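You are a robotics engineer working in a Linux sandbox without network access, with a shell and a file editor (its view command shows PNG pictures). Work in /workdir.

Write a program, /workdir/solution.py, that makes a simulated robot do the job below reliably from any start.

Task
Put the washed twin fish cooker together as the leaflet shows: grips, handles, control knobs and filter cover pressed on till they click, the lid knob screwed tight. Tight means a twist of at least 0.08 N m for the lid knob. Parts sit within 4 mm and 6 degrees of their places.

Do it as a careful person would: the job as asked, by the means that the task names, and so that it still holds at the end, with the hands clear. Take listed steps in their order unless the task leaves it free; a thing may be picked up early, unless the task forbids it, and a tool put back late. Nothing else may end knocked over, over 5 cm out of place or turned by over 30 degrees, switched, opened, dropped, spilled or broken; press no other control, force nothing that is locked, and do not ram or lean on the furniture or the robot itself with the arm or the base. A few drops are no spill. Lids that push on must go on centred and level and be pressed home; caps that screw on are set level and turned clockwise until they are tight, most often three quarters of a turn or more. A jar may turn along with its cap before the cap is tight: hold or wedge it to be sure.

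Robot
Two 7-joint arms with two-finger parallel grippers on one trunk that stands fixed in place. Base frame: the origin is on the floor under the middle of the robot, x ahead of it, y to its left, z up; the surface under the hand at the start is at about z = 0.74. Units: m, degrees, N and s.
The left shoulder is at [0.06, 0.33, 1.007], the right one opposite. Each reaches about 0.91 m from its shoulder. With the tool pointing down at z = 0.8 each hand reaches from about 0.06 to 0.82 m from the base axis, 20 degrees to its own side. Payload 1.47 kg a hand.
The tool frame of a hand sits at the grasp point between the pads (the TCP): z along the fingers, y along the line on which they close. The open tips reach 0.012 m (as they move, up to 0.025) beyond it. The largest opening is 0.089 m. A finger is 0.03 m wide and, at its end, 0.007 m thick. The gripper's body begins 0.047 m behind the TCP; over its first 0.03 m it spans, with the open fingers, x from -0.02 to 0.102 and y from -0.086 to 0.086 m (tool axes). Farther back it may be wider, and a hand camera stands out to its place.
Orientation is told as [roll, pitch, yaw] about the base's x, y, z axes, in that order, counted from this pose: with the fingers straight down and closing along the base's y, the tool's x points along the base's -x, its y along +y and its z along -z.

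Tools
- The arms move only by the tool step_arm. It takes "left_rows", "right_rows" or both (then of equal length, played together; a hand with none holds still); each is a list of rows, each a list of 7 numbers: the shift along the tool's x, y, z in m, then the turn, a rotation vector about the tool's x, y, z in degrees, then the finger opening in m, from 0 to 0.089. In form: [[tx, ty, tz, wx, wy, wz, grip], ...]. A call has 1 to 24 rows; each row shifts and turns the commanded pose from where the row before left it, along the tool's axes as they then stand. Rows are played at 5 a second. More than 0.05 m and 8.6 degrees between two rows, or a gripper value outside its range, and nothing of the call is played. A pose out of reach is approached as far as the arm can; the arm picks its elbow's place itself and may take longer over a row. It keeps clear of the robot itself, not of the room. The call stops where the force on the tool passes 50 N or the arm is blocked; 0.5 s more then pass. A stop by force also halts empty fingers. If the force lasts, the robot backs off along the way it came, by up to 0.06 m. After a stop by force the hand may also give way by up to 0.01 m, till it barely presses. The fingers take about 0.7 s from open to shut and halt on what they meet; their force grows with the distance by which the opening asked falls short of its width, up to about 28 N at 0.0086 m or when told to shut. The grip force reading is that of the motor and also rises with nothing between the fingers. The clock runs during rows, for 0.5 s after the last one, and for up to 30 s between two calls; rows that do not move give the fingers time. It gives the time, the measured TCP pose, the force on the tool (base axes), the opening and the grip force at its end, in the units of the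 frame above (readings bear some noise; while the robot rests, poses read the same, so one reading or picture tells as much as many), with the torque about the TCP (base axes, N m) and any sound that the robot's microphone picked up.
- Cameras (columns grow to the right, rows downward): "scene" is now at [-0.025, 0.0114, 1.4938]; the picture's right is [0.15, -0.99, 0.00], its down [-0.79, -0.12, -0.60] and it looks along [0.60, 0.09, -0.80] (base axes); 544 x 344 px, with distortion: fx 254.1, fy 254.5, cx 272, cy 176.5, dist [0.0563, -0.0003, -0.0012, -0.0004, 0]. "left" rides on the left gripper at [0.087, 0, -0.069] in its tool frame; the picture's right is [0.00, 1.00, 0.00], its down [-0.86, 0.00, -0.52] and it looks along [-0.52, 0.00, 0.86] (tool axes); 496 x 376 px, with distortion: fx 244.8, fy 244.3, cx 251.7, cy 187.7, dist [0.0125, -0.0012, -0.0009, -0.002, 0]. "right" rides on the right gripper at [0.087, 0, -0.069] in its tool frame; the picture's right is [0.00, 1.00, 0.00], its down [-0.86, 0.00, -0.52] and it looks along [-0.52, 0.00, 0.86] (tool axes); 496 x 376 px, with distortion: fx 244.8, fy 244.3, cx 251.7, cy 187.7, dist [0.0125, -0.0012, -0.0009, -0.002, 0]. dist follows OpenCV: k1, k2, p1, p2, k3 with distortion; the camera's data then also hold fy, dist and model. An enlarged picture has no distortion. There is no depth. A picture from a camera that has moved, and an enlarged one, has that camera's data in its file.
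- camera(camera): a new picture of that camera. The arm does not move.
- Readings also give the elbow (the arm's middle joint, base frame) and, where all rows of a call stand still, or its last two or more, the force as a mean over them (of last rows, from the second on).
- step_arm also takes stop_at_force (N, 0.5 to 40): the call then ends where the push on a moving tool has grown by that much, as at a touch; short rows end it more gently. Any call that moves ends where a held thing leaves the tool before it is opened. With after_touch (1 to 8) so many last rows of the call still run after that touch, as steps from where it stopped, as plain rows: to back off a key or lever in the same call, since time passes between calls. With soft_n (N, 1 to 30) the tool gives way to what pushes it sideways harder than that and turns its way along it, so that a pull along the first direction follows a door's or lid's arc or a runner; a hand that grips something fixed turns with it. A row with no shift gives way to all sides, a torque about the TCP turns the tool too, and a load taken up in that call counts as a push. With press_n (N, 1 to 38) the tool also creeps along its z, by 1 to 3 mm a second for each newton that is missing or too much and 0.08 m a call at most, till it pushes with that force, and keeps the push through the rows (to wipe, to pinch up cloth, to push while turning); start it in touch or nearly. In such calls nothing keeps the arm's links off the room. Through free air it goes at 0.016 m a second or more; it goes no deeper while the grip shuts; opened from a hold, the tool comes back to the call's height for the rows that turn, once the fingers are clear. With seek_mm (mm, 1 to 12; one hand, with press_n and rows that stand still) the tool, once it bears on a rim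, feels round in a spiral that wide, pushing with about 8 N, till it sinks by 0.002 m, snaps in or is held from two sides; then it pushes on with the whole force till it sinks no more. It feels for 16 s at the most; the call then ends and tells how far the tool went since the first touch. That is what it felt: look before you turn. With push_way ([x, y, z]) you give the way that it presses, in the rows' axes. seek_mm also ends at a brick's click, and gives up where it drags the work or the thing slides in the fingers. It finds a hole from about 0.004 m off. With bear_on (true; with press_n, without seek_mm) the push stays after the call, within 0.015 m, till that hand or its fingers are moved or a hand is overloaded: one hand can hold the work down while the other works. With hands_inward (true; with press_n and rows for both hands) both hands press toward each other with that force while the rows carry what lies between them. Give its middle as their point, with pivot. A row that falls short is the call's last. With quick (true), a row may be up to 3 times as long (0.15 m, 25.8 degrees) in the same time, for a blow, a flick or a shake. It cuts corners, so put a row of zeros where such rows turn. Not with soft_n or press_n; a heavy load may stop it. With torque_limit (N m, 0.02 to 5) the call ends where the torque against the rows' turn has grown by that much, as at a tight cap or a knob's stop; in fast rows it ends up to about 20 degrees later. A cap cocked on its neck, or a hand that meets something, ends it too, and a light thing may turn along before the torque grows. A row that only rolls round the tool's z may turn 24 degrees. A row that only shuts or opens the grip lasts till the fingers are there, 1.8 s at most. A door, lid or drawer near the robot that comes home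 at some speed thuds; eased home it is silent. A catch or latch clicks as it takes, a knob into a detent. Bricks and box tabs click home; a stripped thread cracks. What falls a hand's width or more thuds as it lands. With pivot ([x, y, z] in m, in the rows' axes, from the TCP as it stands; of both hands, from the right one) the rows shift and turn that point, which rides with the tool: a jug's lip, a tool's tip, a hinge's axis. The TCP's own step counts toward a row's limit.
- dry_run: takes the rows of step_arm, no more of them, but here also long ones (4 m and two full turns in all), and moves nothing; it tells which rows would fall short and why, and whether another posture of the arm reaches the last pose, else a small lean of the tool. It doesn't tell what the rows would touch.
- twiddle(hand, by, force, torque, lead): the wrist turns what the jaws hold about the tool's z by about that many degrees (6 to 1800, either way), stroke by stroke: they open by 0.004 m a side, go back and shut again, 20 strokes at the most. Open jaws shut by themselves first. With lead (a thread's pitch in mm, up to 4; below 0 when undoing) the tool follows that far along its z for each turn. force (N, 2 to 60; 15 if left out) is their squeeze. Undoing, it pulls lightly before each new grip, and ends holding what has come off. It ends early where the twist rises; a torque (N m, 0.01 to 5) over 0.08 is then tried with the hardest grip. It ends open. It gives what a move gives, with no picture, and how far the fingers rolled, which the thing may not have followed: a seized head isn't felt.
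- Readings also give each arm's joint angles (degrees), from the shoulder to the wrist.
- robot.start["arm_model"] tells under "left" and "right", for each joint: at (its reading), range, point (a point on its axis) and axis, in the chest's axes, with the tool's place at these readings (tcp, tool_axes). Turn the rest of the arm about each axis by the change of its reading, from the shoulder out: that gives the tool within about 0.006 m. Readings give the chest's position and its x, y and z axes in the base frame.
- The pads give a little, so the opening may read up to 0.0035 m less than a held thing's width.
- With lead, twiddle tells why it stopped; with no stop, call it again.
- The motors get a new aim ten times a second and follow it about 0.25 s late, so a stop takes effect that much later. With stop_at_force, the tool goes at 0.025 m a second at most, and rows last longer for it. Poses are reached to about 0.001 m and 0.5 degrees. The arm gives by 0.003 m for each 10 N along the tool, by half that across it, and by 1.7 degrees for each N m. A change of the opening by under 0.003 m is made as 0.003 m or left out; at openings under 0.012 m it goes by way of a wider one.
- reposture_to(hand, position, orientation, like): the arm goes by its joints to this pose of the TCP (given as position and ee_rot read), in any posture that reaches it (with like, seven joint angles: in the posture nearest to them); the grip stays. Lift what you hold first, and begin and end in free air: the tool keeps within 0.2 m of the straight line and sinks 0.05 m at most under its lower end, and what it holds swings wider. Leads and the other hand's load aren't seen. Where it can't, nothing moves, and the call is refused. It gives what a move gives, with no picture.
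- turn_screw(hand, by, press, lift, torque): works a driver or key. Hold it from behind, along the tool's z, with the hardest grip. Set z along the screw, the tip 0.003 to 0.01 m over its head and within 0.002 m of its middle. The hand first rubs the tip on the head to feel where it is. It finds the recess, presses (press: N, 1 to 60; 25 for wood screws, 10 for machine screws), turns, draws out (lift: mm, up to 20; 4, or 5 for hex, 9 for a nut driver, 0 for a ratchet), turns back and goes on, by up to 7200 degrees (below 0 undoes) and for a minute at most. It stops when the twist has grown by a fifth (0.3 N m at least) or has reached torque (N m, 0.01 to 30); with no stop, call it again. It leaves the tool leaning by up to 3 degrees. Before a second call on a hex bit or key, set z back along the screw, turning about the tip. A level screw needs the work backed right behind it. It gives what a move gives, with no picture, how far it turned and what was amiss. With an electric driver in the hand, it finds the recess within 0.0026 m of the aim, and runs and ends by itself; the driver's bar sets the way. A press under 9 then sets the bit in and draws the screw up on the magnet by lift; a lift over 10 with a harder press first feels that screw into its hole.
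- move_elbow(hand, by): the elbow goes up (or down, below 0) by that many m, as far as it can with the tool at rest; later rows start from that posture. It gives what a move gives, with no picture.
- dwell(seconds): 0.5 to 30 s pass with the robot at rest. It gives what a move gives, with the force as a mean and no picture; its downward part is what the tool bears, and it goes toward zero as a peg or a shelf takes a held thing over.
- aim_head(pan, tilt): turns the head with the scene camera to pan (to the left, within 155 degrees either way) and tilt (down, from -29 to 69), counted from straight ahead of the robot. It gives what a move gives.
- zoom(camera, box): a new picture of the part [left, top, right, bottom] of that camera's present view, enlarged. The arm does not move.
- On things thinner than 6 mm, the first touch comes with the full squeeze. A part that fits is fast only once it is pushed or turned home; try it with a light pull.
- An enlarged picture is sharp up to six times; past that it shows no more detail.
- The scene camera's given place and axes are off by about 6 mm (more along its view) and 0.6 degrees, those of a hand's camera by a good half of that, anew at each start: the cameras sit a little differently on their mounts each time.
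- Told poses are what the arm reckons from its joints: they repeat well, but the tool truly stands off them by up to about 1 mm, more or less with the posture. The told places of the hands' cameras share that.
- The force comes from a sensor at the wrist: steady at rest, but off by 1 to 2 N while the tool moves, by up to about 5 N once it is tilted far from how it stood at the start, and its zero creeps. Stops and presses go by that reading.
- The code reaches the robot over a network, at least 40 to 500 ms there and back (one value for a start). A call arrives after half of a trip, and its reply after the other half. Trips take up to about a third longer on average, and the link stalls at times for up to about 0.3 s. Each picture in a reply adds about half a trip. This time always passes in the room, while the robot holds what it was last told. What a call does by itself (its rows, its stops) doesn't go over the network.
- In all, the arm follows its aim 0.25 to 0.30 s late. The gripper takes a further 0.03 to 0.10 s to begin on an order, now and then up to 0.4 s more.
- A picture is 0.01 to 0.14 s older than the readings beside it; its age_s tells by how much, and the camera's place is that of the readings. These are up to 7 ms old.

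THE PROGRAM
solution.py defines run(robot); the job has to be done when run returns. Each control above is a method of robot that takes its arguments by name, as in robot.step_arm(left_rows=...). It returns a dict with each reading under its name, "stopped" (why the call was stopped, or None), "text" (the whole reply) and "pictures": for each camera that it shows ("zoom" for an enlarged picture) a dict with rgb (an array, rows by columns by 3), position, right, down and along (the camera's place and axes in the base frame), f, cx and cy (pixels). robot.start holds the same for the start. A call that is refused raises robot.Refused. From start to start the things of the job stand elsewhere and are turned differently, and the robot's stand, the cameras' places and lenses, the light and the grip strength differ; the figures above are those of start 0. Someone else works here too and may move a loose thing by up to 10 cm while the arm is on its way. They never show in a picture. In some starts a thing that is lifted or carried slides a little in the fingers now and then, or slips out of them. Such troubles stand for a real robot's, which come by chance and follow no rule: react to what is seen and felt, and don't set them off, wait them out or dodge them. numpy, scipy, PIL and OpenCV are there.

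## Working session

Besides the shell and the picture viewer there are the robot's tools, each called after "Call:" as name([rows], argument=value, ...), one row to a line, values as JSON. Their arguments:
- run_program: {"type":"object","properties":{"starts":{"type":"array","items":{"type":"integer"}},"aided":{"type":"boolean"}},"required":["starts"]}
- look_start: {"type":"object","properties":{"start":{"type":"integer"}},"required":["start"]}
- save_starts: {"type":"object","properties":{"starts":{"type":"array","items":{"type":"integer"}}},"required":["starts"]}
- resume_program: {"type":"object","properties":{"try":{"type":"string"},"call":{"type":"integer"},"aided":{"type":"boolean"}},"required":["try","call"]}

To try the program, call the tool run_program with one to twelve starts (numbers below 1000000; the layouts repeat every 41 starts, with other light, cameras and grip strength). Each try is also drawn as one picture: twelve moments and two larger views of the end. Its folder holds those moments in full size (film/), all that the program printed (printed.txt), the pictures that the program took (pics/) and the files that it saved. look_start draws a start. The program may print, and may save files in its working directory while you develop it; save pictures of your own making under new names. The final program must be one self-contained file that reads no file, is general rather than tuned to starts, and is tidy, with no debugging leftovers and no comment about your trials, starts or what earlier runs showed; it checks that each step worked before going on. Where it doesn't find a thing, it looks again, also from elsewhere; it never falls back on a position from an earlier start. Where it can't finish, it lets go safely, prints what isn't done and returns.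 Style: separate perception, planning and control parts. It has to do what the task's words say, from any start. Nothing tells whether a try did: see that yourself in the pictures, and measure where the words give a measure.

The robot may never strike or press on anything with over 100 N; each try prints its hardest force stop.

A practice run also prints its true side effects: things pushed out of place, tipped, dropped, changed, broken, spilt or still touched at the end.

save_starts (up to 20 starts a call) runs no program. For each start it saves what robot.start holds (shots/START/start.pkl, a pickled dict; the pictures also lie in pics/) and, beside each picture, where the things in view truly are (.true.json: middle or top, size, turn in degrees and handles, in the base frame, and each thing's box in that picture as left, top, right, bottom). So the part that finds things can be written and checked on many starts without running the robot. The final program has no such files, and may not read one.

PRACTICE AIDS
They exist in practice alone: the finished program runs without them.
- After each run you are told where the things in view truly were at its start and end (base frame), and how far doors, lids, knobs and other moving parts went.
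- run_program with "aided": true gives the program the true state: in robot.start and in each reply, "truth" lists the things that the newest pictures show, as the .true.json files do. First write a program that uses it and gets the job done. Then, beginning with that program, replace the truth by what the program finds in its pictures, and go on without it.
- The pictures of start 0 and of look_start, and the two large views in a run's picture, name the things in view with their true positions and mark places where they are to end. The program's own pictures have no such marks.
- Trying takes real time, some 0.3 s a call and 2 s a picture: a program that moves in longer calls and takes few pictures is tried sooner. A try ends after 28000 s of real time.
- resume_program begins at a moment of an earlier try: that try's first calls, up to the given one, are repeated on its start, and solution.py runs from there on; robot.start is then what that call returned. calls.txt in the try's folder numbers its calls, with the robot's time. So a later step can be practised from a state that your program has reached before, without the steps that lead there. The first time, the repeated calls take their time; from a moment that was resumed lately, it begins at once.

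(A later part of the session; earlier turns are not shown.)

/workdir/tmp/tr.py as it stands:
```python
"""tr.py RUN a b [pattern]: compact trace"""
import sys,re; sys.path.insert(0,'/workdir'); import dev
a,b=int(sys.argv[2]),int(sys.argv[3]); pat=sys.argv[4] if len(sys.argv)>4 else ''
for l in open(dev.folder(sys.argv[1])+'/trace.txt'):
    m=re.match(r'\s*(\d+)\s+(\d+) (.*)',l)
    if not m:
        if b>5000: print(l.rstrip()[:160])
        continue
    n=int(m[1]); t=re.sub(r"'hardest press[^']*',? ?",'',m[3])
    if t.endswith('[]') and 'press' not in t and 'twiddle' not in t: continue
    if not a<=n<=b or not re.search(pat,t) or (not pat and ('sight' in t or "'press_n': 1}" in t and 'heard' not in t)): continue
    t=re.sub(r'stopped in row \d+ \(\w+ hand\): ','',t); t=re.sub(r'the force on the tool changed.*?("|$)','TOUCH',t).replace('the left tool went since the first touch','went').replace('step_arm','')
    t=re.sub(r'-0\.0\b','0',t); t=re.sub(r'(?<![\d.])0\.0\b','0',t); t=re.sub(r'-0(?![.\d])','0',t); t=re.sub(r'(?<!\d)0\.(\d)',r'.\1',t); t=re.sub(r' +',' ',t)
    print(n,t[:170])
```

```bash
cd /workdir; sed -n 1,330p src/g_plan.py
```

```text
@dataclass
class Leg:
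    """A stretch of a route: tool poses and postures, gone through by rows or in a swing of the joints."""
    tools: np.ndarray
    joints: np.ndarray
    swing: bool = False


class Router:
    """Finds routes for a hand with a given opening and load, which is (boxes, pose in the tool's frame)."""

    MARGIN, TIGHT, ELBOW_MARGIN, SKIM, HEADROOM = 0.014, 0.002, 0.012, 0.018, 0.03
    SWING_HEIGHT, CEILING = 1.02, 1.16
    BENDS = np.vstack([(0, 0), circle(0.15, count=8), circle(0.32, count=8), circle(0.55, count=8)])

    def __init__(self, arm, space, opening, load=None):
        self.arm, self.space, self.boxes, self.load = arm, space, gripper_boxes(opening), load
        self.pivot = apply(load[1], corners(load[0])).mean((0, 1)) if load else np.zeros(3)

    def clearance(self, tools, enough):
        result = self.space.clearance(tools, self.boxes, enough)
        return np.minimum(result, self.space.clearance(tools @ self.load[1], self.load[0], enough)) if self.load else result

    def elbow_room(self, joints):
        return self.space.distance(self.arm.balls(joints)).min(1) - Arm.BALL

    def footing(self, joints):
        """The room that is left if the elbow strays: where the upper arm stands upright, rows may take it either way."""
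        room = self.space.distance(self.arm.balls(joints)[:, :4]).min(1) - Arm.BALL
        return (room - 0.12 * ramp(np.abs(joints[..., 1]), 16, 8)).min()

    def _passable(self, joints, start):
        """Whether the arm keeps its limits and its distance, or at least gets no nearer to anything than it is."""
        room = min(self.ELBOW_MARGIN, self.elbow_room(start)[0] - 2 * MM)
        return (self.arm.allows(joints) | ~self.arm.allows(start)).all() and self.elbow_room(joints).min() >= room

    def _glide(self, joints, tools, margin):
        if self.clearance(tools, max(margin, 0) + MM).min() < margin:
            return None
        postures = self.arm.track(joints, tools)
        arrives = gap(self.arm.tools(postures[-1])[0], tools[-1])[0] < 3 * MM
        safe = self._passable(postures, joints) and self.footing(postures) >= min(0, self.footing(joints) - 0.01)
        return Leg(tools, postures) if arrives and safe else None

    def _chain(self, joints, stretches):
        legs = []
        for tools, margin in stretches:
            leg = self._glide(legs[-1].joints[-1] if legs else joints, tools, margin)
            if leg is None:
                return None
            legs.append(leg)
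        return legs

    def _margin_at(self, tool):
        return min(self.clearance(tool, self.MARGIN)[0] - 0.5 * MM, self.TIGHT)

    def reachable(self, tools, *ends):
        spare = min(0.012, *self.arm.solve(np.array(ends))[1]) - 1e-4
        return self.arm.within_reach(tools, self.pivot, spare)

    def straight(self, joints, start, goal):
        tools = np.array([*self.reachable(between(start, goal), start, goal)[:-1], goal])
        return self._chain(joints, [(tools, min(self._margin_at(start), self._margin_at(goal)))])

    def _lift(self, start, goal, height, inset=0.0):
        """The tops over start and goal, and the stretches up from the one and down to the other.

        An inset moves the tops toward the robot's middle, away from the wall.
        """
        tops, ways = [], []
        for end in (start, goal):
            rise = max(height - end[2, 3], 0)
            knee = raised(end, min(rise, 0.07))
            tops.append(shifted(raised(end, rise), (0, -np.sign(end[1, 3]) * inset * (rise > 0.1), 0)))
            ways.append(np.array([end, *self.reachable([*between(end, knee), *between(knee, tops[-1])], start, goal)]))
        return tops, (ways[0][1:], self._margin_at(start)), (ways[1][::-1], self._margin_at(goal))

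    def by_rows(self, joints, start, goal):
        """Up, across as low as it is safe, and down."""
        for height in np.arange(min(max(start[2, 3] + 0.02, goal[2, 3]), self.CEILING - MM), self.CEILING, 0.015):
            tops, up, down = self._lift(start, goal, height)
            across = self.reachable(self.arm.arc(*tops), start, goal)
            if self.clearance(across, self.MARGIN).min() >= self.MARGIN:
                return self._chain(joints, [up, (across, self.TIGHT), down])
        return None

    def _courses(self, start, goal):
        """Bent ways across, first those that keep the load over the bare table and away from its edges."""
        tools = np.array([start, *self.arm.arc(start, goal, 40)])
        share = np.linspace(0, 1, len(tools))[:, None]
        shifts = np.array([3 * share * (1 - share) * ((1 - share) * a + share * b)
                           for a, b in itertools.product(self.BENDS, repeat=2)])
        points = (tools @ np.r_[self.pivot, 1])[:, :2] + shifts
        reach = np.linalg.norm(tools[:, :2, 3] + shifts - self.arm.shoulder[:2], axis=-1)
        below, about_it = (self.space.tops(points, margin + np.ptp(self.load[0]) / 3, self.SWING_HEIGHT) - MAT_TOP
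                           for margin in (0.012, 0.085))
        risks = (1 + 8 * ramp(below, 0, 0.08) + 3 * ramp(about_it, 0.05, 0.15)
                 + 20 * (self.space.tops(points, -0.05, TABLE_TOP) < TABLE_TOP - 0.01)
                 + 20 * (ramp(reach, 0.68, 0.76) + ramp(reach, 0.26, 0.19)))
        costs = ((risks[:, 1:] + risks[:, :-1]) * np.linalg.norm(np.diff(points, axis=1), axis=-1)).sum(1)
        for best in np.argsort(costs)[[0, 1, 3, 7, 15, 31]]:
            yield np.array([shifted(tool, (*shift, 0)) for tool, shift in zip(tools, shifts[best])])

    def _lowered(self, tools):
        """Close poses along the course, as low as one can pass in the open, over its first and last pose.

        A long load may sag in the fingers, so it gets headroom over tall things.
        """
        heights, lowest = np.arange(TABLE_TOP, self.CEILING, 0.005), []
        for tool in tools:
            column = np.array([raised(tool, height - tool[2, 3]) for height in heights])
            open_above = np.convolve(self.clearance(column, self.SKIM) < self.SKIM, np.ones(22))[21:] == 0
            lowest.append(heights[open_above].min(initial=self.CEILING))
            hang = tool[2, 3] - apply(tool @ self.load[1], corners(self.load[0]))[..., 2].min()
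            lowest[-1] += self.HEADROOM * (np.ptp(self.load[0]) > 0.1) * ramp(lowest[-1] - hang - TABLE_TOP, 0.04, 0.11)
        lowest[0], lowest[-1] = max(lowest[0], tools[0, 2, 3] + 0.01), max(lowest[-1], tools[-1, 2, 3] + 0.02)
        along = np.r_[0, np.cumsum(np.linalg.norm(np.diff(tools[:, :2, 3], axis=0), axis=1))]
        heights = (lowest - 1.5 * np.maximum(np.abs(along - along[:, None]) - 0.015, 0)).max(1)
        tools = np.array([raised(tool, height - tool[2, 3]) for tool, height in zip(tools, heights)])
        return np.concatenate([tools[:1], *(between(a, b) for a, b in itertools.pairwise(tools))])

    def skimming(self, joints, start, goal):
        """A route on which the load would take least harm from a fall, or None."""
        for course in self._courses(start, goal) if np.linalg.norm((start - goal)[:2, 3]) > 0.06 else ():
            across = self._lowered(course)
            up, down = self._lift(start, goal, across[0, 2, 3])[1], self._lift(start, goal, across[-1, 2, 3])[2]
            legs = self._chain(joints, [up, (self.reachable(across, start, goal), self.MARGIN / 2), down])
            if legs:
                return legs
        return None

    def _swing(self, start, goal):
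        joints = np.linspace(start, goal, int(np.abs(goal - start).max() / 4) + 2)
        tools = self.arm.tools(joints)
        gaps = self.clearance(tools, 2 * self.MARGIN)
        least = max(min(gaps[0], gaps[-1]) - 3 * MM, min(self.TIGHT, gaps[0] - MM))
        clear = gaps.min() >= least and self._passable(joints, start)
        return Leg(tools, joints, True) if clear else None

    def by_swing(self, joints, start, goal):
        """Up, over by the joints, which sets the posture anew, and down."""
        for rise, inset in ((0, 0), (0, 0.12), (0.07, 0)):
            _, up, down = self._lift(start, goal, self.SWING_HEIGHT + rise, inset)
            first = self._chain(joints, [up])
            if first is None:
                continue
            risen = first[0].joints[-1]
            for swivel in self.arm.swivels:
                posture = self.arm.solve(down[0][0], swivel)[0][0]
                last = self.arm.allows(posture) and self.footing(posture) >= 0 and self._chain(posture, [down])
                if not last:
                    continue
                vias = [np.r_[via[:6], (risen[6] + posture[6]) / 2] for via in self.arm.vias]
                for stops in [[risen, posture]] + [[risen, via, posture] for via in vias]:
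                    swings = [self._swing(a, b) for a, b in itertools.pairwise(stops)]
                    if all(swings):
                        swings[-1].tools[-1] = down[0][0]
                        return first + swings + last
        return None

    def route(self, joints, start, goal):
        """The legs from start to goal, or None. The last leg comes down from above the goal."""
        distance, angle = gap(start, goal)
        sideways = np.linalg.norm((start - goal)[:2, 3])
        ways = [self.by_rows, self.by_swing] if self.load or distance < 0.1 else [self.by_swing, self.by_rows]
        if angle < 45 and sideways < 0.01 + 0.8 * abs(start[2, 3] - goal[2, 3]) and sideways < 0.08:
            ways.insert(0, self.straight)
        return next(filter(None, (way(joints, start, goal) for way in ways)), None)

    def detour(self, joints, start, goal):
        """A route that begins with a step out of a tight place, and if need be with a swing from there, or None."""
        ways = [-start[:3, 2], UP, *(np.r_[way, rise] for rise in (0.4, 0) for way in circle(1, count=8))]
        steps = (self._chain(joints, [(between(start, shifted(start, distance * unit(way)), 0.01), self._margin_at(start))])
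                 for distance, way in itertools.product((0.03, 0.08), ways))
        steps = list(filter(None, steps))
        swings = (step + [self._swing(step[0].joints[-1], via)] for step in steps for via in self.arm.vias)
        for first in filter(all, itertools.chain(steps, swings)):
            rest = self.route(first[-1].joints[-1], first[-1].tools[-1], goal)
            if rest:
                return first + rest
        return None


@dataclass(eq=False)
class Grasp:
    """The tool's pose in a thing's frame. Askew pads don't lie flat on its faces."""
    hold: np.ndarray
    width: float
    cost: float
    pinch: Pinch
    askew: bool

    @property
    def seated(self):
        """The hold when the thing is in its seat."""
        return rolled_holds(self)[-1] if self.pinch.slant else self.hold


@functools.cache
def grasps_of(kind):
    """All the ways to take a kind of thing by its pinches."""
    result, itself = [], Space([(kind.shape.boxes, np.eye(4))])
    for pinch in kind.pinches:
        frame = flat(*np.array(pinch.centre) * MM, pinch.yaw) @ pose(rotation=turn((1, 0, 0), pinch.slant + pinch.roll))
        xs, zs = np.meshgrid(np.linspace(-0.45, 0.45, 7) * pinch.length, np.linspace(-0.48, 0.48, 20) * pinch.height)
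        pitches = (0, -15, 15, -30, 30) if pinch.slant else (-5, 5, *range(-180, 180, 10))
        for roll in (0,) if pinch.slant or pinch.length < 10 else (0, -12, 12):
            width = (pinch.width + pinch.height * np.sin(np.radians(abs(roll)))) * MM
            found = []
            for pitch, flip in itertools.product(pitches, (0, 180)):
                sine, cosine = np.sin(np.radians(pitch)), np.cos(np.radians(pitch))
                aside, ahead = xs * cosine - zs * sine, -xs * sine - zs * cosine
                tool = frame @ pose(rotation=turn((0, 1, 0), pitch) @ turn((1, 0, 0), roll) @ turn(UP, flip)) @ DOWN
                askew = bool(pitch if pinch.slant else roll)
                for bite in [(7 - 15 * abs(sine)) / cosine] if pinch.slant else np.arange(-12, max(ahead.max() + 2, 7), 2):
                    covered = ((np.abs(aside) < 15) & (ahead < bite)).mean()
                    if covered > max(0.25, 4 / pinch.height):
                        cost = 3 * (1 - covered) + 1.5 * askew + 0.02 * np.hypot(*pinch.offset(kind.pinches[0])[:2])
                        found.append(Grasp(tool @ pose((0, 0, bite * MM - tip_reach(width))), width, cost, pinch, askew))
            gaps = itself.clearance([grasp.hold for grasp in found], gripper_boxes(width + 4 * MM), 2 * MM)
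            result += [grasp for grasp, room in zip(found, gaps) if room > 1.2 * MM or pinch.slant]
    return result


def takes_beside(kind, grasp):
    """The grasps from the top that leave room for a given one and can stand the thing on the table, the best first."""
    giving, result = Space([(gripper_boxes(grasp.width + play), grasp.hold) for play in (0, 0.012)]), []
    takes = [take for take in grasps_of(kind) if take.hold[2, 2] < -0.999 and take.width < 0.076
             and take.hold[2, 3] - tip_reach(take.width) > 1.5 * MM]
    for width in {take.width for take in takes}:
        group = [take for take in takes if take.width == width]
        gaps = [giving.clearance([take.hold for take in group], gripper_boxes(width + play), 4 * MM) for play in (0, 0.012)]
        result += itertools.compress(group, np.min(gaps, 0) > 2.5 * MM)
    return sorted(result, key=lambda take: take.cost)


def about_flange(grasp, angle):
    """A turn about the edge of the flange that a slanted pinch holds, which lowers the far side."""
    frame = flat(*np.array(grasp.pinch.centre) * MM, grasp.pinch.yaw)
    return about(apply(frame, np.array([0, 15.7, 16.6]) * MM), turn(frame[:3, 0], angle))


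def rolled_holds(grasp):
    """The holds that the tool passes through as it rolls a slanted pinch upright."""
    return np.array([about_flange(grasp, angle) @ grasp.hold for angle in np.linspace(0, abs(grasp.pinch.slant), 6)])


@dataclass
class Transfer:
    """A plan to take a thing with a hand and to set it down in a place, or to pass it to the other hand."""
    hand: object
    grasp: Grasp
    opening: float
    place: np.ndarray
    final: bool = False
    taken_by: Grasp = None


@dataclass
class Nudge:
    """A plan to push a thing into the open with the shut fingertips, which go straight from a start to an end."""
    hand: object
    start: np.ndarray
    end: np.ndarray


class Planner:
    """Chooses hands, grasps and places from what is known of the scene."""

    HOVER = 0.045
    BERTH = np.array([[-0.015], [0.015]])
    TRUNK = np.array([[(-0.2, -0.3, 0), (0.01, 0.3, 0.98)], [(-0.3, -0.06, 0.98), (-0.17, 0.06, 1.45)],
                      [(-0.2, -0.08, 1.45), (0, 0.08, 1.6)]])
    SHOULDER = np.array([[(-x, -y, low), (x, y, 0.07)]
                         for x, y, low in ((0.06, 0.06, -0.4), (0.115, 0.045, -0.1), (0.088, 0.088, -0.1), (0.045, 0.115, -0.1))])

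    def __init__(self, scene, hands):
        self.scene, self.hands = scene, hands

    def other(self, hand):
        return self.hands[self.hands[0] is hand]

    def berth(self, hand, thing):
        """What to add to a thing's boxes: the helping hand keeps well off the cooker."""
        return self.BERTH * (hand is not self.hands[0] and thing.stack[0].kind is HOUSING)

    def bodies(self, hand, without=None, parked=True):
        """What is in a hand's way, with the other arm parked or as it is."""
        result = [(thing.boxes + self.berth(hand, thing), thing.pose)
                  for thing in self.scene.parts + self.scene.fixtures if not thing.borne_by([without])]
        result += [(self.SHOULDER, pose(each.arm.shoulder)) for each in self.hands]
        other = self.other(hand)
        joints = other.arm.solve(other.home)[0] if parked else other.joints
        return result + [(self.TRUNK, np.eye(4)), *other.arm.bodies(joints, other.width)]

    def standing_things(self, hand, without):
        """What rises over the mats."""
        return Space([(thing.boxes + self.berth(hand, thing) / 2, thing.pose) for thing in self.scene.parts + self.scene.fixtures
                      if not thing.borne_by([without]) and thing.corners[:, 2].max() > MAT_TOP + 4 * MM])

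    def router(self, hand):
        load = hand.load and (hand.load.boxes, hand.load.offset)
        return Router(hand.arm, Space(self.bodies(hand, hand.load, False)), hand.width, load)

    def rate(self, hand, thing, place, grasps, rise=0.01, holds=None):
        """What each grasp costs with the thing in a place (inf if it won't do), and the best opening for it."""
        tools = place @ np.reshape([grasp.hold for grasp in grasps] if holds is None else holds, (-1, 4, 4))
        costs, openings = np.full(len(grasps), np.inf), np.zeros(len(grasps))
        tilts = np.degrees(np.arccos(np.clip(-tools[:, 2, 2], -1, 1)))
        usable = np.flatnonzero(tilts < 76)
        if not len(usable):
            return costs, openings
        lifted = tools[usable].copy()
        lifted[:, 2, 3] += rise
        joints, slacks = hand.arm.solve(lifted)
        costs[usable] = np.where(hand.arm.allows(joints) & (slacks > 3 * MM), (tilts[usable] / 30) ** 2
                                 + ramp(slacks, 0.02, 0) + 1.5 * ramp(np.abs(joints[:, 6]), 120, 167), np.inf)
        bodies = self.bodies(hand, thing)
        around, with_thing = Space(bodies), Space(bodies + [(thing.boxes, place)])
        widths = np.array([grasp.width for grasp in grasps])
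        for width in set(widths):
            group = np.flatnonzero(np.isfinite(costs) & (widths == width))
            if len(group):
                shut = around.clearance(tools[group], gripper_boxes(width), 3 * MM)
                costs[group] += np.where(shut > 1.2 * MM, ramp(shut, 3 * MM, 0) * 2, np.inf)
            group = group[np.isfinite(costs[group])]
            if len(group):
                choices = np.unique(np.minimum(width + np.array([5, 8, 13, 22]) * MM, WIDEST))
```

```bash
cd /workdir; sed -n 330,560p src/g_plan.py
```

```text
                choices = np.unique(np.minimum(width + np.array([5, 8, 13, 22]) * MM, WIDEST))
                way_in = tools[group, None] @ np.array([pose((0, 0, -back)) for back in (0, 0.02, *[self.HOVER] * 3)])
                way_in[..., 2, 3] += (0, 0, 0, 0.035, 0.08)
                gaps = np.array([with_thing.clearance(way_in, gripper_boxes(opening), 6 * MM).reshape(-1, 5).min(1)
                                 for opening in choices])
                best = (np.minimum(gaps, 3 * MM) + 0.3 * gaps + 0.01 * choices[:, None]).argmax(0)
                room, openings[group] = gaps[best, np.arange(len(group))], choices[best]
                costs[group] += np.where(room > 1.2 * MM, ramp(room, 3 * MM, 0) * 2
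                                         + ramp(openings[group] - width, 13 * MM, 3 * MM), np.inf)
        usable = np.flatnonzero(np.isfinite(costs))
        if len(usable):
            postures = [hand.arm.solve(tools[usable] @ pose((0, 0, -back)))[0] for back in (0, self.HOVER)]
            room = np.min([around.distance(hand.arm.balls(joints)).min(1) for joints in postures], 0) - Arm.BALL
            costs[usable] += np.where(room > Router.ELBOW_MARGIN, ramp(room, 0.04, 0), np.inf)
        return costs, openings

    def picks(self, hand, thing, grasps):
        """The grasps that can take the thing where it lies, as (cost, grasp, opening), the best first."""
        costs, openings = self.rate(hand, thing, thing.pose, grasps)
        costs = costs + [grasp.cost + thing.failures(grasp) for grasp in grasps]
        return [(costs[i], grasps[i], openings[i]) for i in np.argsort(costs) if np.isfinite(costs[i])]

    def seatings(self, thing, step, seat):
        """The ways in which the assembling hand can set the thing on its seat, as (cost, grasp, place)."""
        grasps = [grasp for grasp in grasps_of(thing.kind) if not grasp.askew
                  and not grasp.pinch.offset(thing.kind.pinches[0]).any()
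                  and (step.joint != SCREWS or grasp.hold[2, 2] < -0.999)]
        holds = [grasp.seated for grasp in grasps]
        hand, result = self.hands[0], []
        for yaw in np.arange(0, 360, max(thing.kind.period, 60)):
            place = raised(seat, step.drop * MM) @ flat(0, 0, 0, yaw)
            costs = self.rate(hand, thing, place, grasps, step.hover, holds)[0]
            if thing.kind is POT:
                costs += self.rate(hand, thing, raised(place, step.hover), grasps, 0.07)[0] / 4
            result += [(cost, grasp, place) for cost, grasp in zip(costs, grasps) if np.isfinite(cost)]
        return sorted(result, key=lambda way: way[0] + way[1].cost)

    def regrip(self, things):
        """The best way for the assembling hand to grip one of the mounted things, as (thing, hold, opening), or None."""
        ways = []
        for thing in things:
            grasps = [grasp for grasp in grasps_of(thing.kind) if not grasp.askew]
            costs, openings = self.rate(self.hands[0], thing, thing.pose, grasps, holds=[grasp.seated for grasp in grasps])
            costs += [grasp.cost for grasp in grasps]
            best = costs.argmin()
            ways.append((costs[best], thing, grasps[best].seated, min(openings[best], grasps[best].width + 0.012)))
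        cost, *way = min(ways, key=lambda way: way[0])
        return way if np.isfinite(cost) else None

    def can_carry(self, hand, thing, grasp, place):
        """Whether there are routes to the thing and, with it, on to the place."""
        space, start = Space(self.bodies(hand, thing)), thing.pose @ grasp.hold
        router = Router(hand.arm, space, grasp.width, (thing.boxes, inverse(grasp.hold)))
        joints, goal = hand.joints, place @ grasp.hold
        if thing.base is not hand:
            hover = start @ pose((0, 0, -self.HOVER))
            legs = Router(hand.arm, Space(self.bodies(hand)), min(grasp.width + 0.022, WIDEST)).route(
                hand.arm.solve(hand.home)[0][0], hand.home, hover)
            if not legs:
                return False
            joints = hand.arm.track(legs[-1].joints[-1], between(hover, start))[-1]
        return bool(router.route(joints, start, goal) or router.skimming(joints, start, goal))

    def direct(self, thing, step, seatings, choosy):
        """A transfer by the assembling hand from where the thing lies to its seat. A choosy one shuns awkward grasps."""
        hand, limit = self.hands[0], 1.5 * seatings[0][0] + seatings[0][1].cost + (3 if choosy else np.inf)
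        picks = {grasp: (cost, opening) for cost, grasp, opening in self.picks(hand, thing, list({way[1]: 0 for way in seatings}))}
        ways = [(picks[grasp][0] + 1.5 * cost, grasp, place) for cost, grasp, place in seatings if grasp in picks]
        for cost, grasp, place in sorted(ways, key=lambda way: way[0])[:12]:
            if cost < limit and self.can_carry(hand, thing, grasp, raised(place, step.hover)):
                return Transfer(hand, grasp, picks[grasp][1], place, final=True)
        return None

    def spots(self, hand, thing, rest):
        """Free places on the table within the reach of this hand and the assembling one, the best first."""
        reaches = [self.hands[0].arm.shoulder[:2], hand.arm.shoulder[:2]]
        grid = [point for point in itertools.product(np.arange(0.2, 0.8, 0.025), np.arange(-0.4, 0.9, 0.025))
                if all(0.24 < np.linalg.norm(point - shoulder) < 0.75 for shoulder in reaches)]
        places = np.array([flat(x, y, MAT_TOP, yaw) for x, y in grid for yaw in range(0, 360, 30)])
        points = apply(rest, corners(thing.boxes).reshape(-1, 3))
        column = np.array([[points.min(0), points.max(0) + 0.1 * UP]])
        room = self.standing_things(hand, thing).clearance(places, column, 0.05)
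        feet = corners(column)[0, ::2] @ places[:, :3, :3].transpose(0, 2, 1) + places[:, None, :3, 3]
        free = (room > 0.012) & self.scene.on_table(0.5 * (feet + feet.mean(1, keepdims=True)), 0.025).all(1)
        places, room, feet = places[free], room[free], feet[free]
        if not len(places):
            return places
        depths = self.scene.mat_depths(np.linspace(feet, feet[:, (1, 3, 0, 2)], 6))
        even = (depths.min((0, 2)) > 0.01) | (depths.max((0, 2)) < -0.01)
        places[:, 2, 3] = np.where(depths.max((0, 2)) > 0, MAT_TOP, TABLE_TOP)
        places = places @ rest
        costs = (3 * np.linalg.norm(places[:, :2, 3] - thing.middle[:2], axis=1) + 2 * ramp(room, 0.05, 0.01)
                 + ~even * 0.15 / np.ptp(column[..., :2]) - 0.08 * (places[:, :3, :3] * thing.pose[:3, :3]).sum((1, 2))
                 + sum(~self.scene.on_table(feet, margin).all(1) for margin in (-0.015, 0.015, 0.05))
                 + sum(3 * ramp(np.linalg.norm(places[:, :2, 3] - shoulder, axis=1), 0.58, 0.75) for shoulder in reaches))
        return places[np.argsort(costs)]

    def staging(self, hand, thing, picks, rest, onward, leads_on=lambda: True):
        """A transfer that lays the thing down in the given rest where the assembling hand has an onward grasp."""
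        picks = [pick for pick in picks if (rest @ pick[1].hold)[2, 2] < -0.3][:80]
        grasps, tried = [pick[1] for pick in picks], []
        for place in self.spots(hand, thing, rest)[:800] if picks else ():
            if len(tried) > 30 or any(alike(place, other, 0.03, 20) for other in tried):
                continue
            costs = self.rate(hand, thing, place, grasps)[0] + [pick[0] for pick in picks]
            if not np.isfinite(costs.min()) or self.rate(self.hands[0], thing, place, onward)[0].min() > 2.5:
                continue
            _, grasp, opening = picks[costs.argmin()]
            if self.can_carry(hand, thing, grasp, raised(place, 0.02)):
                with thing.supposed_at(place):
                    if leads_on():
                        return Transfer(hand, grasp, opening, place)
            tried.append(place)
        return None

    def standing(self, hand, thing, picks, step, seatings):
        """A transfer that stands the thing upright where the assembling hand can take it to its seat."""
        onward = [grasp for grasp in {way[1]: 0 for way in seatings}
                  if apply(grasp.hold, corners(gripper_boxes(grasp.width)))[..., 2].min() > 1.2 * MM]
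        return self.staging(hand, thing, picks, np.eye(4), onward[:30], lambda: self.direct(thing, step, seatings, True))

    def shifting(self, hand, thing, picks):
        """A transfer that lays a leaning or toppled thing down as it is, where it can be taken from its top."""
        rest = pose(-UP * (corners(thing.boxes) @ thing.pose[2, :3]).min(), thing.pose[:3, :3])
        onward = [grasp for grasp in grasps_of(thing.kind) if grasp.hold[2, 2] < -0.75 and (rest @ grasp.hold)[2, 2] < -0.7]
        return self.staging(hand, thing, picks, rest, onward) if onward and tilt_of(rest) > 5 else None

    def passing(self, giver, thing, picks):
        """A transfer that holds an overturned thing out to the other hand, which takes it from its top."""
        taker = self.other(giver)
        across = unit(taker.arm.shoulder - giver.arm.shoulder)
        meeting = (giver.arm.shoulder + taker.arm.shoulder) / 2 + (0.42, 0, 0.07)
        pairs = [(cost + take.cost, grasp, opening, take) for cost, grasp, opening in picks[:200]
                 for take in takes_beside(thing.kind, grasp)[:3]]
        for _, grasp, opening, take in sorted(pairs, key=lambda pair: pair[0])[:40]:
            line = unit(grasp.hold[:3, 2] - take.hold[:3, 2])
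            for spin in range(0, 360, 30):
                place = pose(meeting, turn(across, spin) @ Rotation.align_vectors([across], [line])[0].as_matrix())
                if all(self.can_pose(hand, thing, place @ hold @ pose((0, 0, -back)))
                       for hand, hold in ((giver, grasp.hold), (taker, take.hold)) for back in (0, 0.1)):
                    if self.can_carry(giver, thing, grasp, place):
                        return Transfer(giver, grasp, opening, place, taken_by=take)
        return None

    def can_pose(self, hand, thing, tool):
        joints, slack = hand.arm.solve(tool)
        router = Router(hand.arm, Space(self.bodies(hand, thing)), WIDEST)
        return (slack[0] > 0.02 and hand.arm.allows(joints)[0] and abs(joints[0, 6]) < 130
                and router.clearance(tool, 0.03)[0] > 0.025 and router.elbow_room(joints)[0] > 0.025)

    def slides(self, thing):
        """How the thing can slide on what it lies on, as (heading, length, place), first to where it is open all round."""
        around, standing, result = self.scene.space(thing), self.standing_things(self.hands[0], thing), []
        floor = max(around.tops(thing.middle[None], 0, thing.bottom + 4 * MM)[0].clip(None, thing.bottom + 8 * MM), TABLE_TOP)
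        level, lengths = thing.grounded(thing.kind.at_rest(thing.pose), floor), np.arange(0, 0.15, 0.01)
        for yaw in heading(level[:, np.abs(level[2, :3]).argmin()]) + np.arange(0, 360, 15):
            places = np.array([shifted(level, length * turn(UP, yaw)[:, 0]) for length in lengths])
            points = np.array([apply(place, corners(thing.hull)[0]) for place in places])
            depths = self.scene.mat_depths(points)
            room = np.minimum(standing.clearance(pose(4 * MM * UP) @ places, thing.boxes, 2 * MM),
                              np.where(floor < MAT_TOP - MM, -depths.max(1), 1))
            borne = around.tops(points, 0, floor + 0.01).min(1) > floor - 0.01
            free = np.cumprod((room > np.maximum.accumulate(room) - 1.5 * MM) & borne)
            for i in np.flatnonzero(free * self.scene.on_table(points, 0.02).all(1))[3::2]:
                column = np.array([[points[i].min(0), points[i].max(0) + 0.1 * UP]])
                cost = (3 * ramp(standing.clearance(np.eye(4), column, 0.1)[0], 0.1, 0) + 5 * lengths[i]
                        + (depths[i].min() < 5 * MM) * ramp(depths[i].max(), -0.025, 0))
                result.append((cost, yaw, lengths[i], places[i]))
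        return [slide for _, *slide in sorted(result, key=lambda slide: slide[0])]

    def pushing(self, hand, thing, yaw, length, floor):
        """A way for a hand to push the thing that far along a heading, on a floor at that height, or None."""
        way, boxes, itself = turn(UP, yaw)[:, 0], gripper_boxes(0), Space([(thing.boxes, thing.pose)])
        lying = Space([(thing.boxes, thing.grounded(thing.kind.at_rest(thing.pose), floor))])
        router = Router(hand.arm, Space(self.bodies(hand, thing)), 0)
        leans = [turn((*axis, 0), lean) for lean in (0, 20, 40) for axis in circle(1, count=8 if lean else 1)]
        for lean, rise, spin in itertools.product(leans, (3 * MM, 0.011), (90, 270, 0, 180)):
            tool = pose(rotation=turn(UP, yaw) @ lean @ turn(UP, spin)) @ DOWN
            tips = apply(tool, corners(boxes[:2]).reshape(-1, 3))
            tool = shifted(tool, (*thing.middle[:2], floor + rise) - tips[tips[:, 2] < tips[:, 2].min() + MM].mean(0))
            line = np.array([shifted(tool, -back * way) for back in np.arange(0, np.ptp(thing.boxes) + 0.03, 2 * MM)])
            gaps = itself.clearance(line, boxes, 6 * MM)
            if max(gaps.min(), lying.clearance(line, boxes, MM).min()) > -3 * MM or gaps[-1] < 3 * MM:
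                continue
            start = line[np.flatnonzero(gaps < 3 * MM)[-1] + 1]
            end = shifted(start, (length + 4 * MM) * way)
            way_in = between(raised(start, self.HOVER), start)
            path = np.array([raised(start, self.HOVER), *way_in, *between(start, end, 0.01), raised(end, self.HOVER)])
            joints, slacks = hand.arm.solve(path)
            if (min(router.clearance(path, 3 * MM).min(), itself.clearance(way_in, boxes, 3 * MM).min()) > 2 * MM
                    and hand.arm.allows(joints).all() and slacks.min() > 0.01 and np.abs(joints[:, 6]).max() < 150
                    and router.elbow_room(joints).min() > Router.ELBOW_MARGIN
                    and router.route(hand.arm.solve(hand.home)[0][0], hand.home, path[0])):
                return Nudge(hand, start, end)
        return None

    def nudging(self, thing):
        """A push that takes the thing to where a hand can grip it, or None."""
        barred = []
        for yaw, length, place in self.slides(thing):
            with thing.supposed_at(place):
                if barred.count(yaw) > 2 or not any(self.picks(hand, thing, grasps_of(thing.kind)) for hand in self.hands):
                    continue
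            for hand in self.hands:
                if plan := self.pushing(hand, thing, yaw, length, thing.lowest(place)):
                    return plan
            barred.append(yaw)
        return None

    def transfer(self, thing, step, seat, choosy):
        """The next transfer that brings the thing to its seat, or nearer to it. If there is none, a nudge."""
        seatings = self.seatings(thing, step, seat)
        if not seatings:
            raise Setback(f"the seat of the {thing.kind.name} is out of reach")
        choosy = choosy and not thing.kind.stand
        plan = None if choosy and tilt_of(thing.pose) > 5 else self.direct(thing, step, seatings, choosy)
        if plan:
            return plan
        options = [(hand, picks) for hand in self.hands if (picks := self.picks(hand, thing, grasps_of(thing.kind)))]
        options.sort(key=lambda option: option[1][0][0])
        for hand, picks in options:
            plan = plan or self.standing(hand, thing, picks, step, seatings)
        plan = plan or self.direct(thing, step, seatings, False)
        for way, (hand, picks) in itertools.product((self.shifting, self.passing), options):
            plan = plan or way(hand, thing, picks)
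        plan = plan or self.nudging(thing)
        if plan is None:
            raise Setback(f"no hand can take the {thing.kind.name} where it lies")
        return plan
```

```bash
cd /workdir/tmp; export OMP_NUM_THREADS=1 OPENBLAS_NUM_THREADS=1; python tr.py 045_start30 235 300 | cut -c1-220; cat a7.py; cat w4.py; cat c1.py; grep -n "HEATER\|STAND" ../src/c_parts.py
```

```text
238  gripped 13.9 27.8 [.5, -.4, -.4]
238  skim len .51/.45 1.2s
242  load .88 (.4 10.8 4.8)[-5.2 .1 .1] ERR(-1 -1 1)y0t5/5
247  > (460.1 191.9 888.6) F [3.3, -.2, -5.6] w 14.5 ["TOUCH]
248  > {'press_n': 8, 'seek_mm': 5} (456.1 194.4 872.2) F [-4.1, 1.8, 3.4] w 14.5 ['went: [-.0014, .0023, -.0021]']
249  landed True (-2.1 -6.8 8.4)[-.5 .1 1.4]
256  gauge housing .69 (-1.9 2.2 0)[0 0 -.4]ERR(1 0 0)y0t0/0
256  gauge pot .83 (-.3 .2 0)[0 0 1.1]ERR(0 0 0)y0t0/0 due (-.2 -.3 0)[0 0 1.1]
256  sits True .83 (-.1 0 0)[0 0 .1]
256 STEP 4 heater real 1147s
256  plan left FINAL hold (0 88 122)y180t180 tilt 0 open 70/48 to (597 195 772)y-90t0 .5s
261  measure heater .09 (544 499 748)y-91t0 (-3.0 -4.0 .4)[.1 -.2 .5] ERR(-14 44 0)y-25t0/0
261  measure heater .67 (558 455 748)y-66t0 (-.2 -.2 1.0)[-.1 .1 0] ERR(-1 0 0)y0t0/0
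261  skim None 1.8s
261  skim None 1.8s
261  skim None 2.1s
261  skim None 1.8s
261  skim None 1.8s
261  skim None 1.7s
261  skim None 1.7s
261  skim None 1.7s
261  skim None 1.7s
261  skim None 1.7s
261  skim None 1.8s
261  skim None 1.8s
261  plan left stage hold (0 88 120)y0t180 tilt 0 open 70/48 to (425 525 748)y-90t0 25.1s
266  measure heater .66 (557 454 748)y-66t0 (-.4 -1.2 0)[-.3 .3 -.3] ERR(-1 -1 0)y0t0/0
269  gripped 47.9 28.1 [-1.8, -.6, 1.4]
273  load .67 (-.1 .1 -.1)[-.1 0 0] ERR(-1 -1 0)y0t0/0
277  > (512.6 524.1 865.3) F [-.2, -.3, -5.6] w 47.9 ["TOUCH]
279  plan left FINAL hold (0 88 122)y180t180 tilt 0 open 70/48 to (597 195 772)y-90t0 .4s
286  measure heater .06 (424 524 748)y-88t0 (0 -.6 .5)[0 0 1.9] ERR(5 0 -2)y1t0/37
297  HUNT .16 heater .59 (378 523 763)y-89t38 ERR(0 0 -2)y0t38/37 65s
exec(open('/workdir/tmp/rp.py').read())
R=Run('044_start208')
H,S,P=crew_at(R,230); t=S.all(POT)[0]; t.attach(None); t.pose=pickle.load(open('tmp/perch.pkl','rb'))
step=STEPS[3]; seat=S.all(HOUSING)[0].pose@pose(np.array(step.seat)*MM)
for h in H: print(h.side,[(round(c,1),ps(g.hold),round(180-tilt_of(t.pose@g.hold))) for c,g,o in P.picks(h,t,grasps_of(POT))][:8])
t0=time.time()
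try:
    p=P.transfer(t,step,seat,True); print(type(p).__name__,p.hand.side,p.final,ps(p.grasp.hold),ps(p.place),time.time()-t0)
except Setback as e: print(e,time.time()-t0)
from w3 import *
ims=[]
for a in sys.argv[1:]:
    r,n,k=a.split(':'); n=int(n); H,S,P,t=why(r,n,k); R=Run(r)
    tag,m,vs,sn=[l for l in R.looks if l[1]<=n and l[0].startswith('hunt')][-1]; R.scene(sn)
    V=[R.view(v[0]) for v in vs]; V=[v for v in V if v.whole][:2]
    ims+=[crop(v,S.parts,t,400,0.12) for v in V]
tile(ims,2)
from w3 import *
r,n,k=sys.argv[1].split(':'); n=int(n)
H,S,P,t=why(r,n,k)
for f in S.fixtures: print(f.kind.name, ps(f.pose))
h=H[1]
pk=P.picks(h,t,grasps_of(t.kind))
for c,g,o in pk[:6]:
    start=t.pose@g.hold; hover=start@pose((0,0,-P.HOVER))
    R0=Router(h.arm,Space(P.bodies(h)),min(g.width+0.022,WIDEST))
    legs=R0.route(h.arm.solve(h.home)[0][0],h.home,hover)
    print(round(c,2),ps(start),'legs',legs and [l.swing for l in legs])
    if legs:
        j=h.arm.track(legs[-1].joints[-1],between(hover,start))[-1]
        R1=Router(h.arm,Space(P.bodies(h,t)),g.width,(t.boxes,inverse(g.hold)))
        print('  j',np.round(j),'elbow',R1.elbow_room(j),'foot',R1.footing(j[None]))
        for dz in (0.01,0.03,0.06,0.1):
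            tl=between(start,raised(start,dz)); J=h.arm.track(j,tl)
            print('   up',dz,np.round(J[-1]),round(R1.elbow_room(J).min()*1e3,1),round(R1.footing(J)*1e3,1),round(R1.clearance(tl,0.02).min()*1e3,1),round(R1._margin_at(start)*1e3,1), h.arm.allows(J).all())
305:STAND = Kind("heater stand", block_shape((-68, 68, 61, 115, 0, 64)), 360)
309:HEATER = Kind("heater", heater_shape(), 360, [Pinch((0, 88, 113), 0, 48, 30, 30)], tumbles=((-38, 0),), stand=STAND)
328:PARTS = [HOUSING, POT, HEATER, LID, GUARD, BASKET, HANDLE, COVER, GRIP, CUP, CHARCOAL_FILTER, GREASE_FILTER,
332:BULKY, FLOATING = (POT, HEATER, GUARD, BASKET, *LIDS), (POT, GUARD, BASKET, *LIDS)
360:    Step(HEATER, HOUSING, (0, 44, 32), 20),
361:    Step(RED_KNOB, HEATER, (-38, 88, 128), 10, CLICKS),
362:    Step(WHITE_KNOB, HEATER, (38, 88, 128), 10, CLICKS),
```

```bash
cd /workdir; sed -n '/^class Thing/,$p' src/c_parts.py; sed -n '/^class Kind/,/^[A-Z_]* = /p' src/c_parts.py | head -90
```

```text
class Thing:
    """One thing in the room. It moves along with its base, which is another thing, a hand or None.

    Its seat is where it belongs in the frame of its base, once it has been mounted.
    """

    def __init__(self, kind, place):
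        self.kind, self.base, self.offset = kind, None, place
        self.seat, self.failed = None, []

    @property
    def pose(self):
        return self.offset if self.base is None else self.base.pose @ self.offset

    @pose.setter
    def pose(self, place):
        self.offset = place if self.base is None else inverse(self.base.pose) @ place

    @property
    def boxes(self):
        return self.kind.shape.boxes

    @property
    def hull(self):
        """One box round all of its boxes."""
        return np.array([[self.boxes[:, 0].min(0), self.boxes[:, 1].max(0)]])

    @property
    def corners(self):
        return apply(self.pose, corners(self.boxes).reshape(-1, 3))

    @property
    def middle(self):
        points = self.corners
        return (points.min(0) + points.max(0)) / 2

    @property
    def bottom(self):
        return self.lowest(self.pose)

    def lowest(self, place):
        return apply(place, corners(self.boxes))[..., 2].min()

    def grounded(self, place, floor):
        return raised(place, floor - self.lowest(place))

    @property
    def stack(self):
        """The things that bear this one, from the lowest on, and itself."""
        return (self.base.stack if isinstance(self.base, Thing) else []) + [self]

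    @property
    def due(self):
        """Where a mounted thing is when it and all that bears it are in their seats."""
        return self.base.due @ self.seat if self.base else self.pose

    def attach(self, base):
        place, self.base = self.pose, base
        self.pose = place

    @contextlib.contextmanager
    def supposed_at(self, place):
        base, offset = self.base, self.offset
        self.base, self.offset = None, place
        try:
            yield
        finally:
            self.base, self.offset = base, offset

    def borne_by(self, things, firmly=False):
        """The first of the things that is this one or bears it, if any. A floating part isn't borne firmly."""
        if self in things:
            return self
        if isinstance(self.base, Thing) and not (firmly and self.kind in FLOATING):
            return self.base.borne_by(things, firmly)
        return None

    def failures(self, grasp):
        """A cost for being like the grasps that have failed on it."""
        return sum(3 * (gap(grasp.hold, hold)[1] < 25) for hold in self.failed)


def merged(thing, riders):
    """One kind for a thing together with what is mounted on it."""
    shape = Shape(0)
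    for rider in riders:
        shape.include(rider.kind.shape, inverse(thing.pose) @ rider.pose)
    return Kind(thing.kind.name, shape, 360, floors=thing.kind.floors)
class Kind:
    """A sort of thing. The period is the turn after which it is the same again.

    The rests are the turns about its x axis in which it may lie, the tumbles the further turns about x and y in which
    it may end after a fall. After the turns of its twins it has the same outline, and only its mark tells them apart.
    The yaws are a range that it is known to face in. It may come on a stand.
    """
    name: str
    shape: Shape
    period: float
    pinches: list = ()
    count: int = 1
    rests: tuple = (0,)
    tumbles: tuple = ()
    twins: tuple = ((0, 180),)
    mark: object = None
    floors: tuple = (MAT_TOP, TABLE_TOP)
    yaws: tuple = ()
    pointer: bool = False
    fixed: bool = False
    stand: object = None

    def at_rest(self, place):
        """The pose turned into the nearest attitude in which the thing can lie on a level surface."""
        up, angles = place[2, :3], np.radians(self.rests)[:, None]
        ups = np.vstack([np.cos(angles) * UP + np.sin(angles) * unit(up * (1, 1, 0)), np.eye(3), -np.eye(3)])
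        return stood(place, ups[(ups @ up).argmax()])

    def turned_like(self, place, other):
        """Of the poses in which the thing is the same as in the place, the one that is nearest to the other pose."""
        yaw = yaw_of(inverse(place) @ other)
        return place @ flat(0, 0, 0, yaw - wrapped(yaw, self.period))

    def look_alikes(self, place):
        """The pose, and those in which the thing has the same outline."""
        middle = (self.shape.boxes[:, 0].min(0) + self.shape.boxes[:, 1].max(0)) / 2
        return [place] + [place @ about(middle, tumbled(*twin)) for twin in self.twins if self.mark]


TABLE = Kind("table", slab_shape(800, 1500, 30, WOOD), 180, fixed=True)
```

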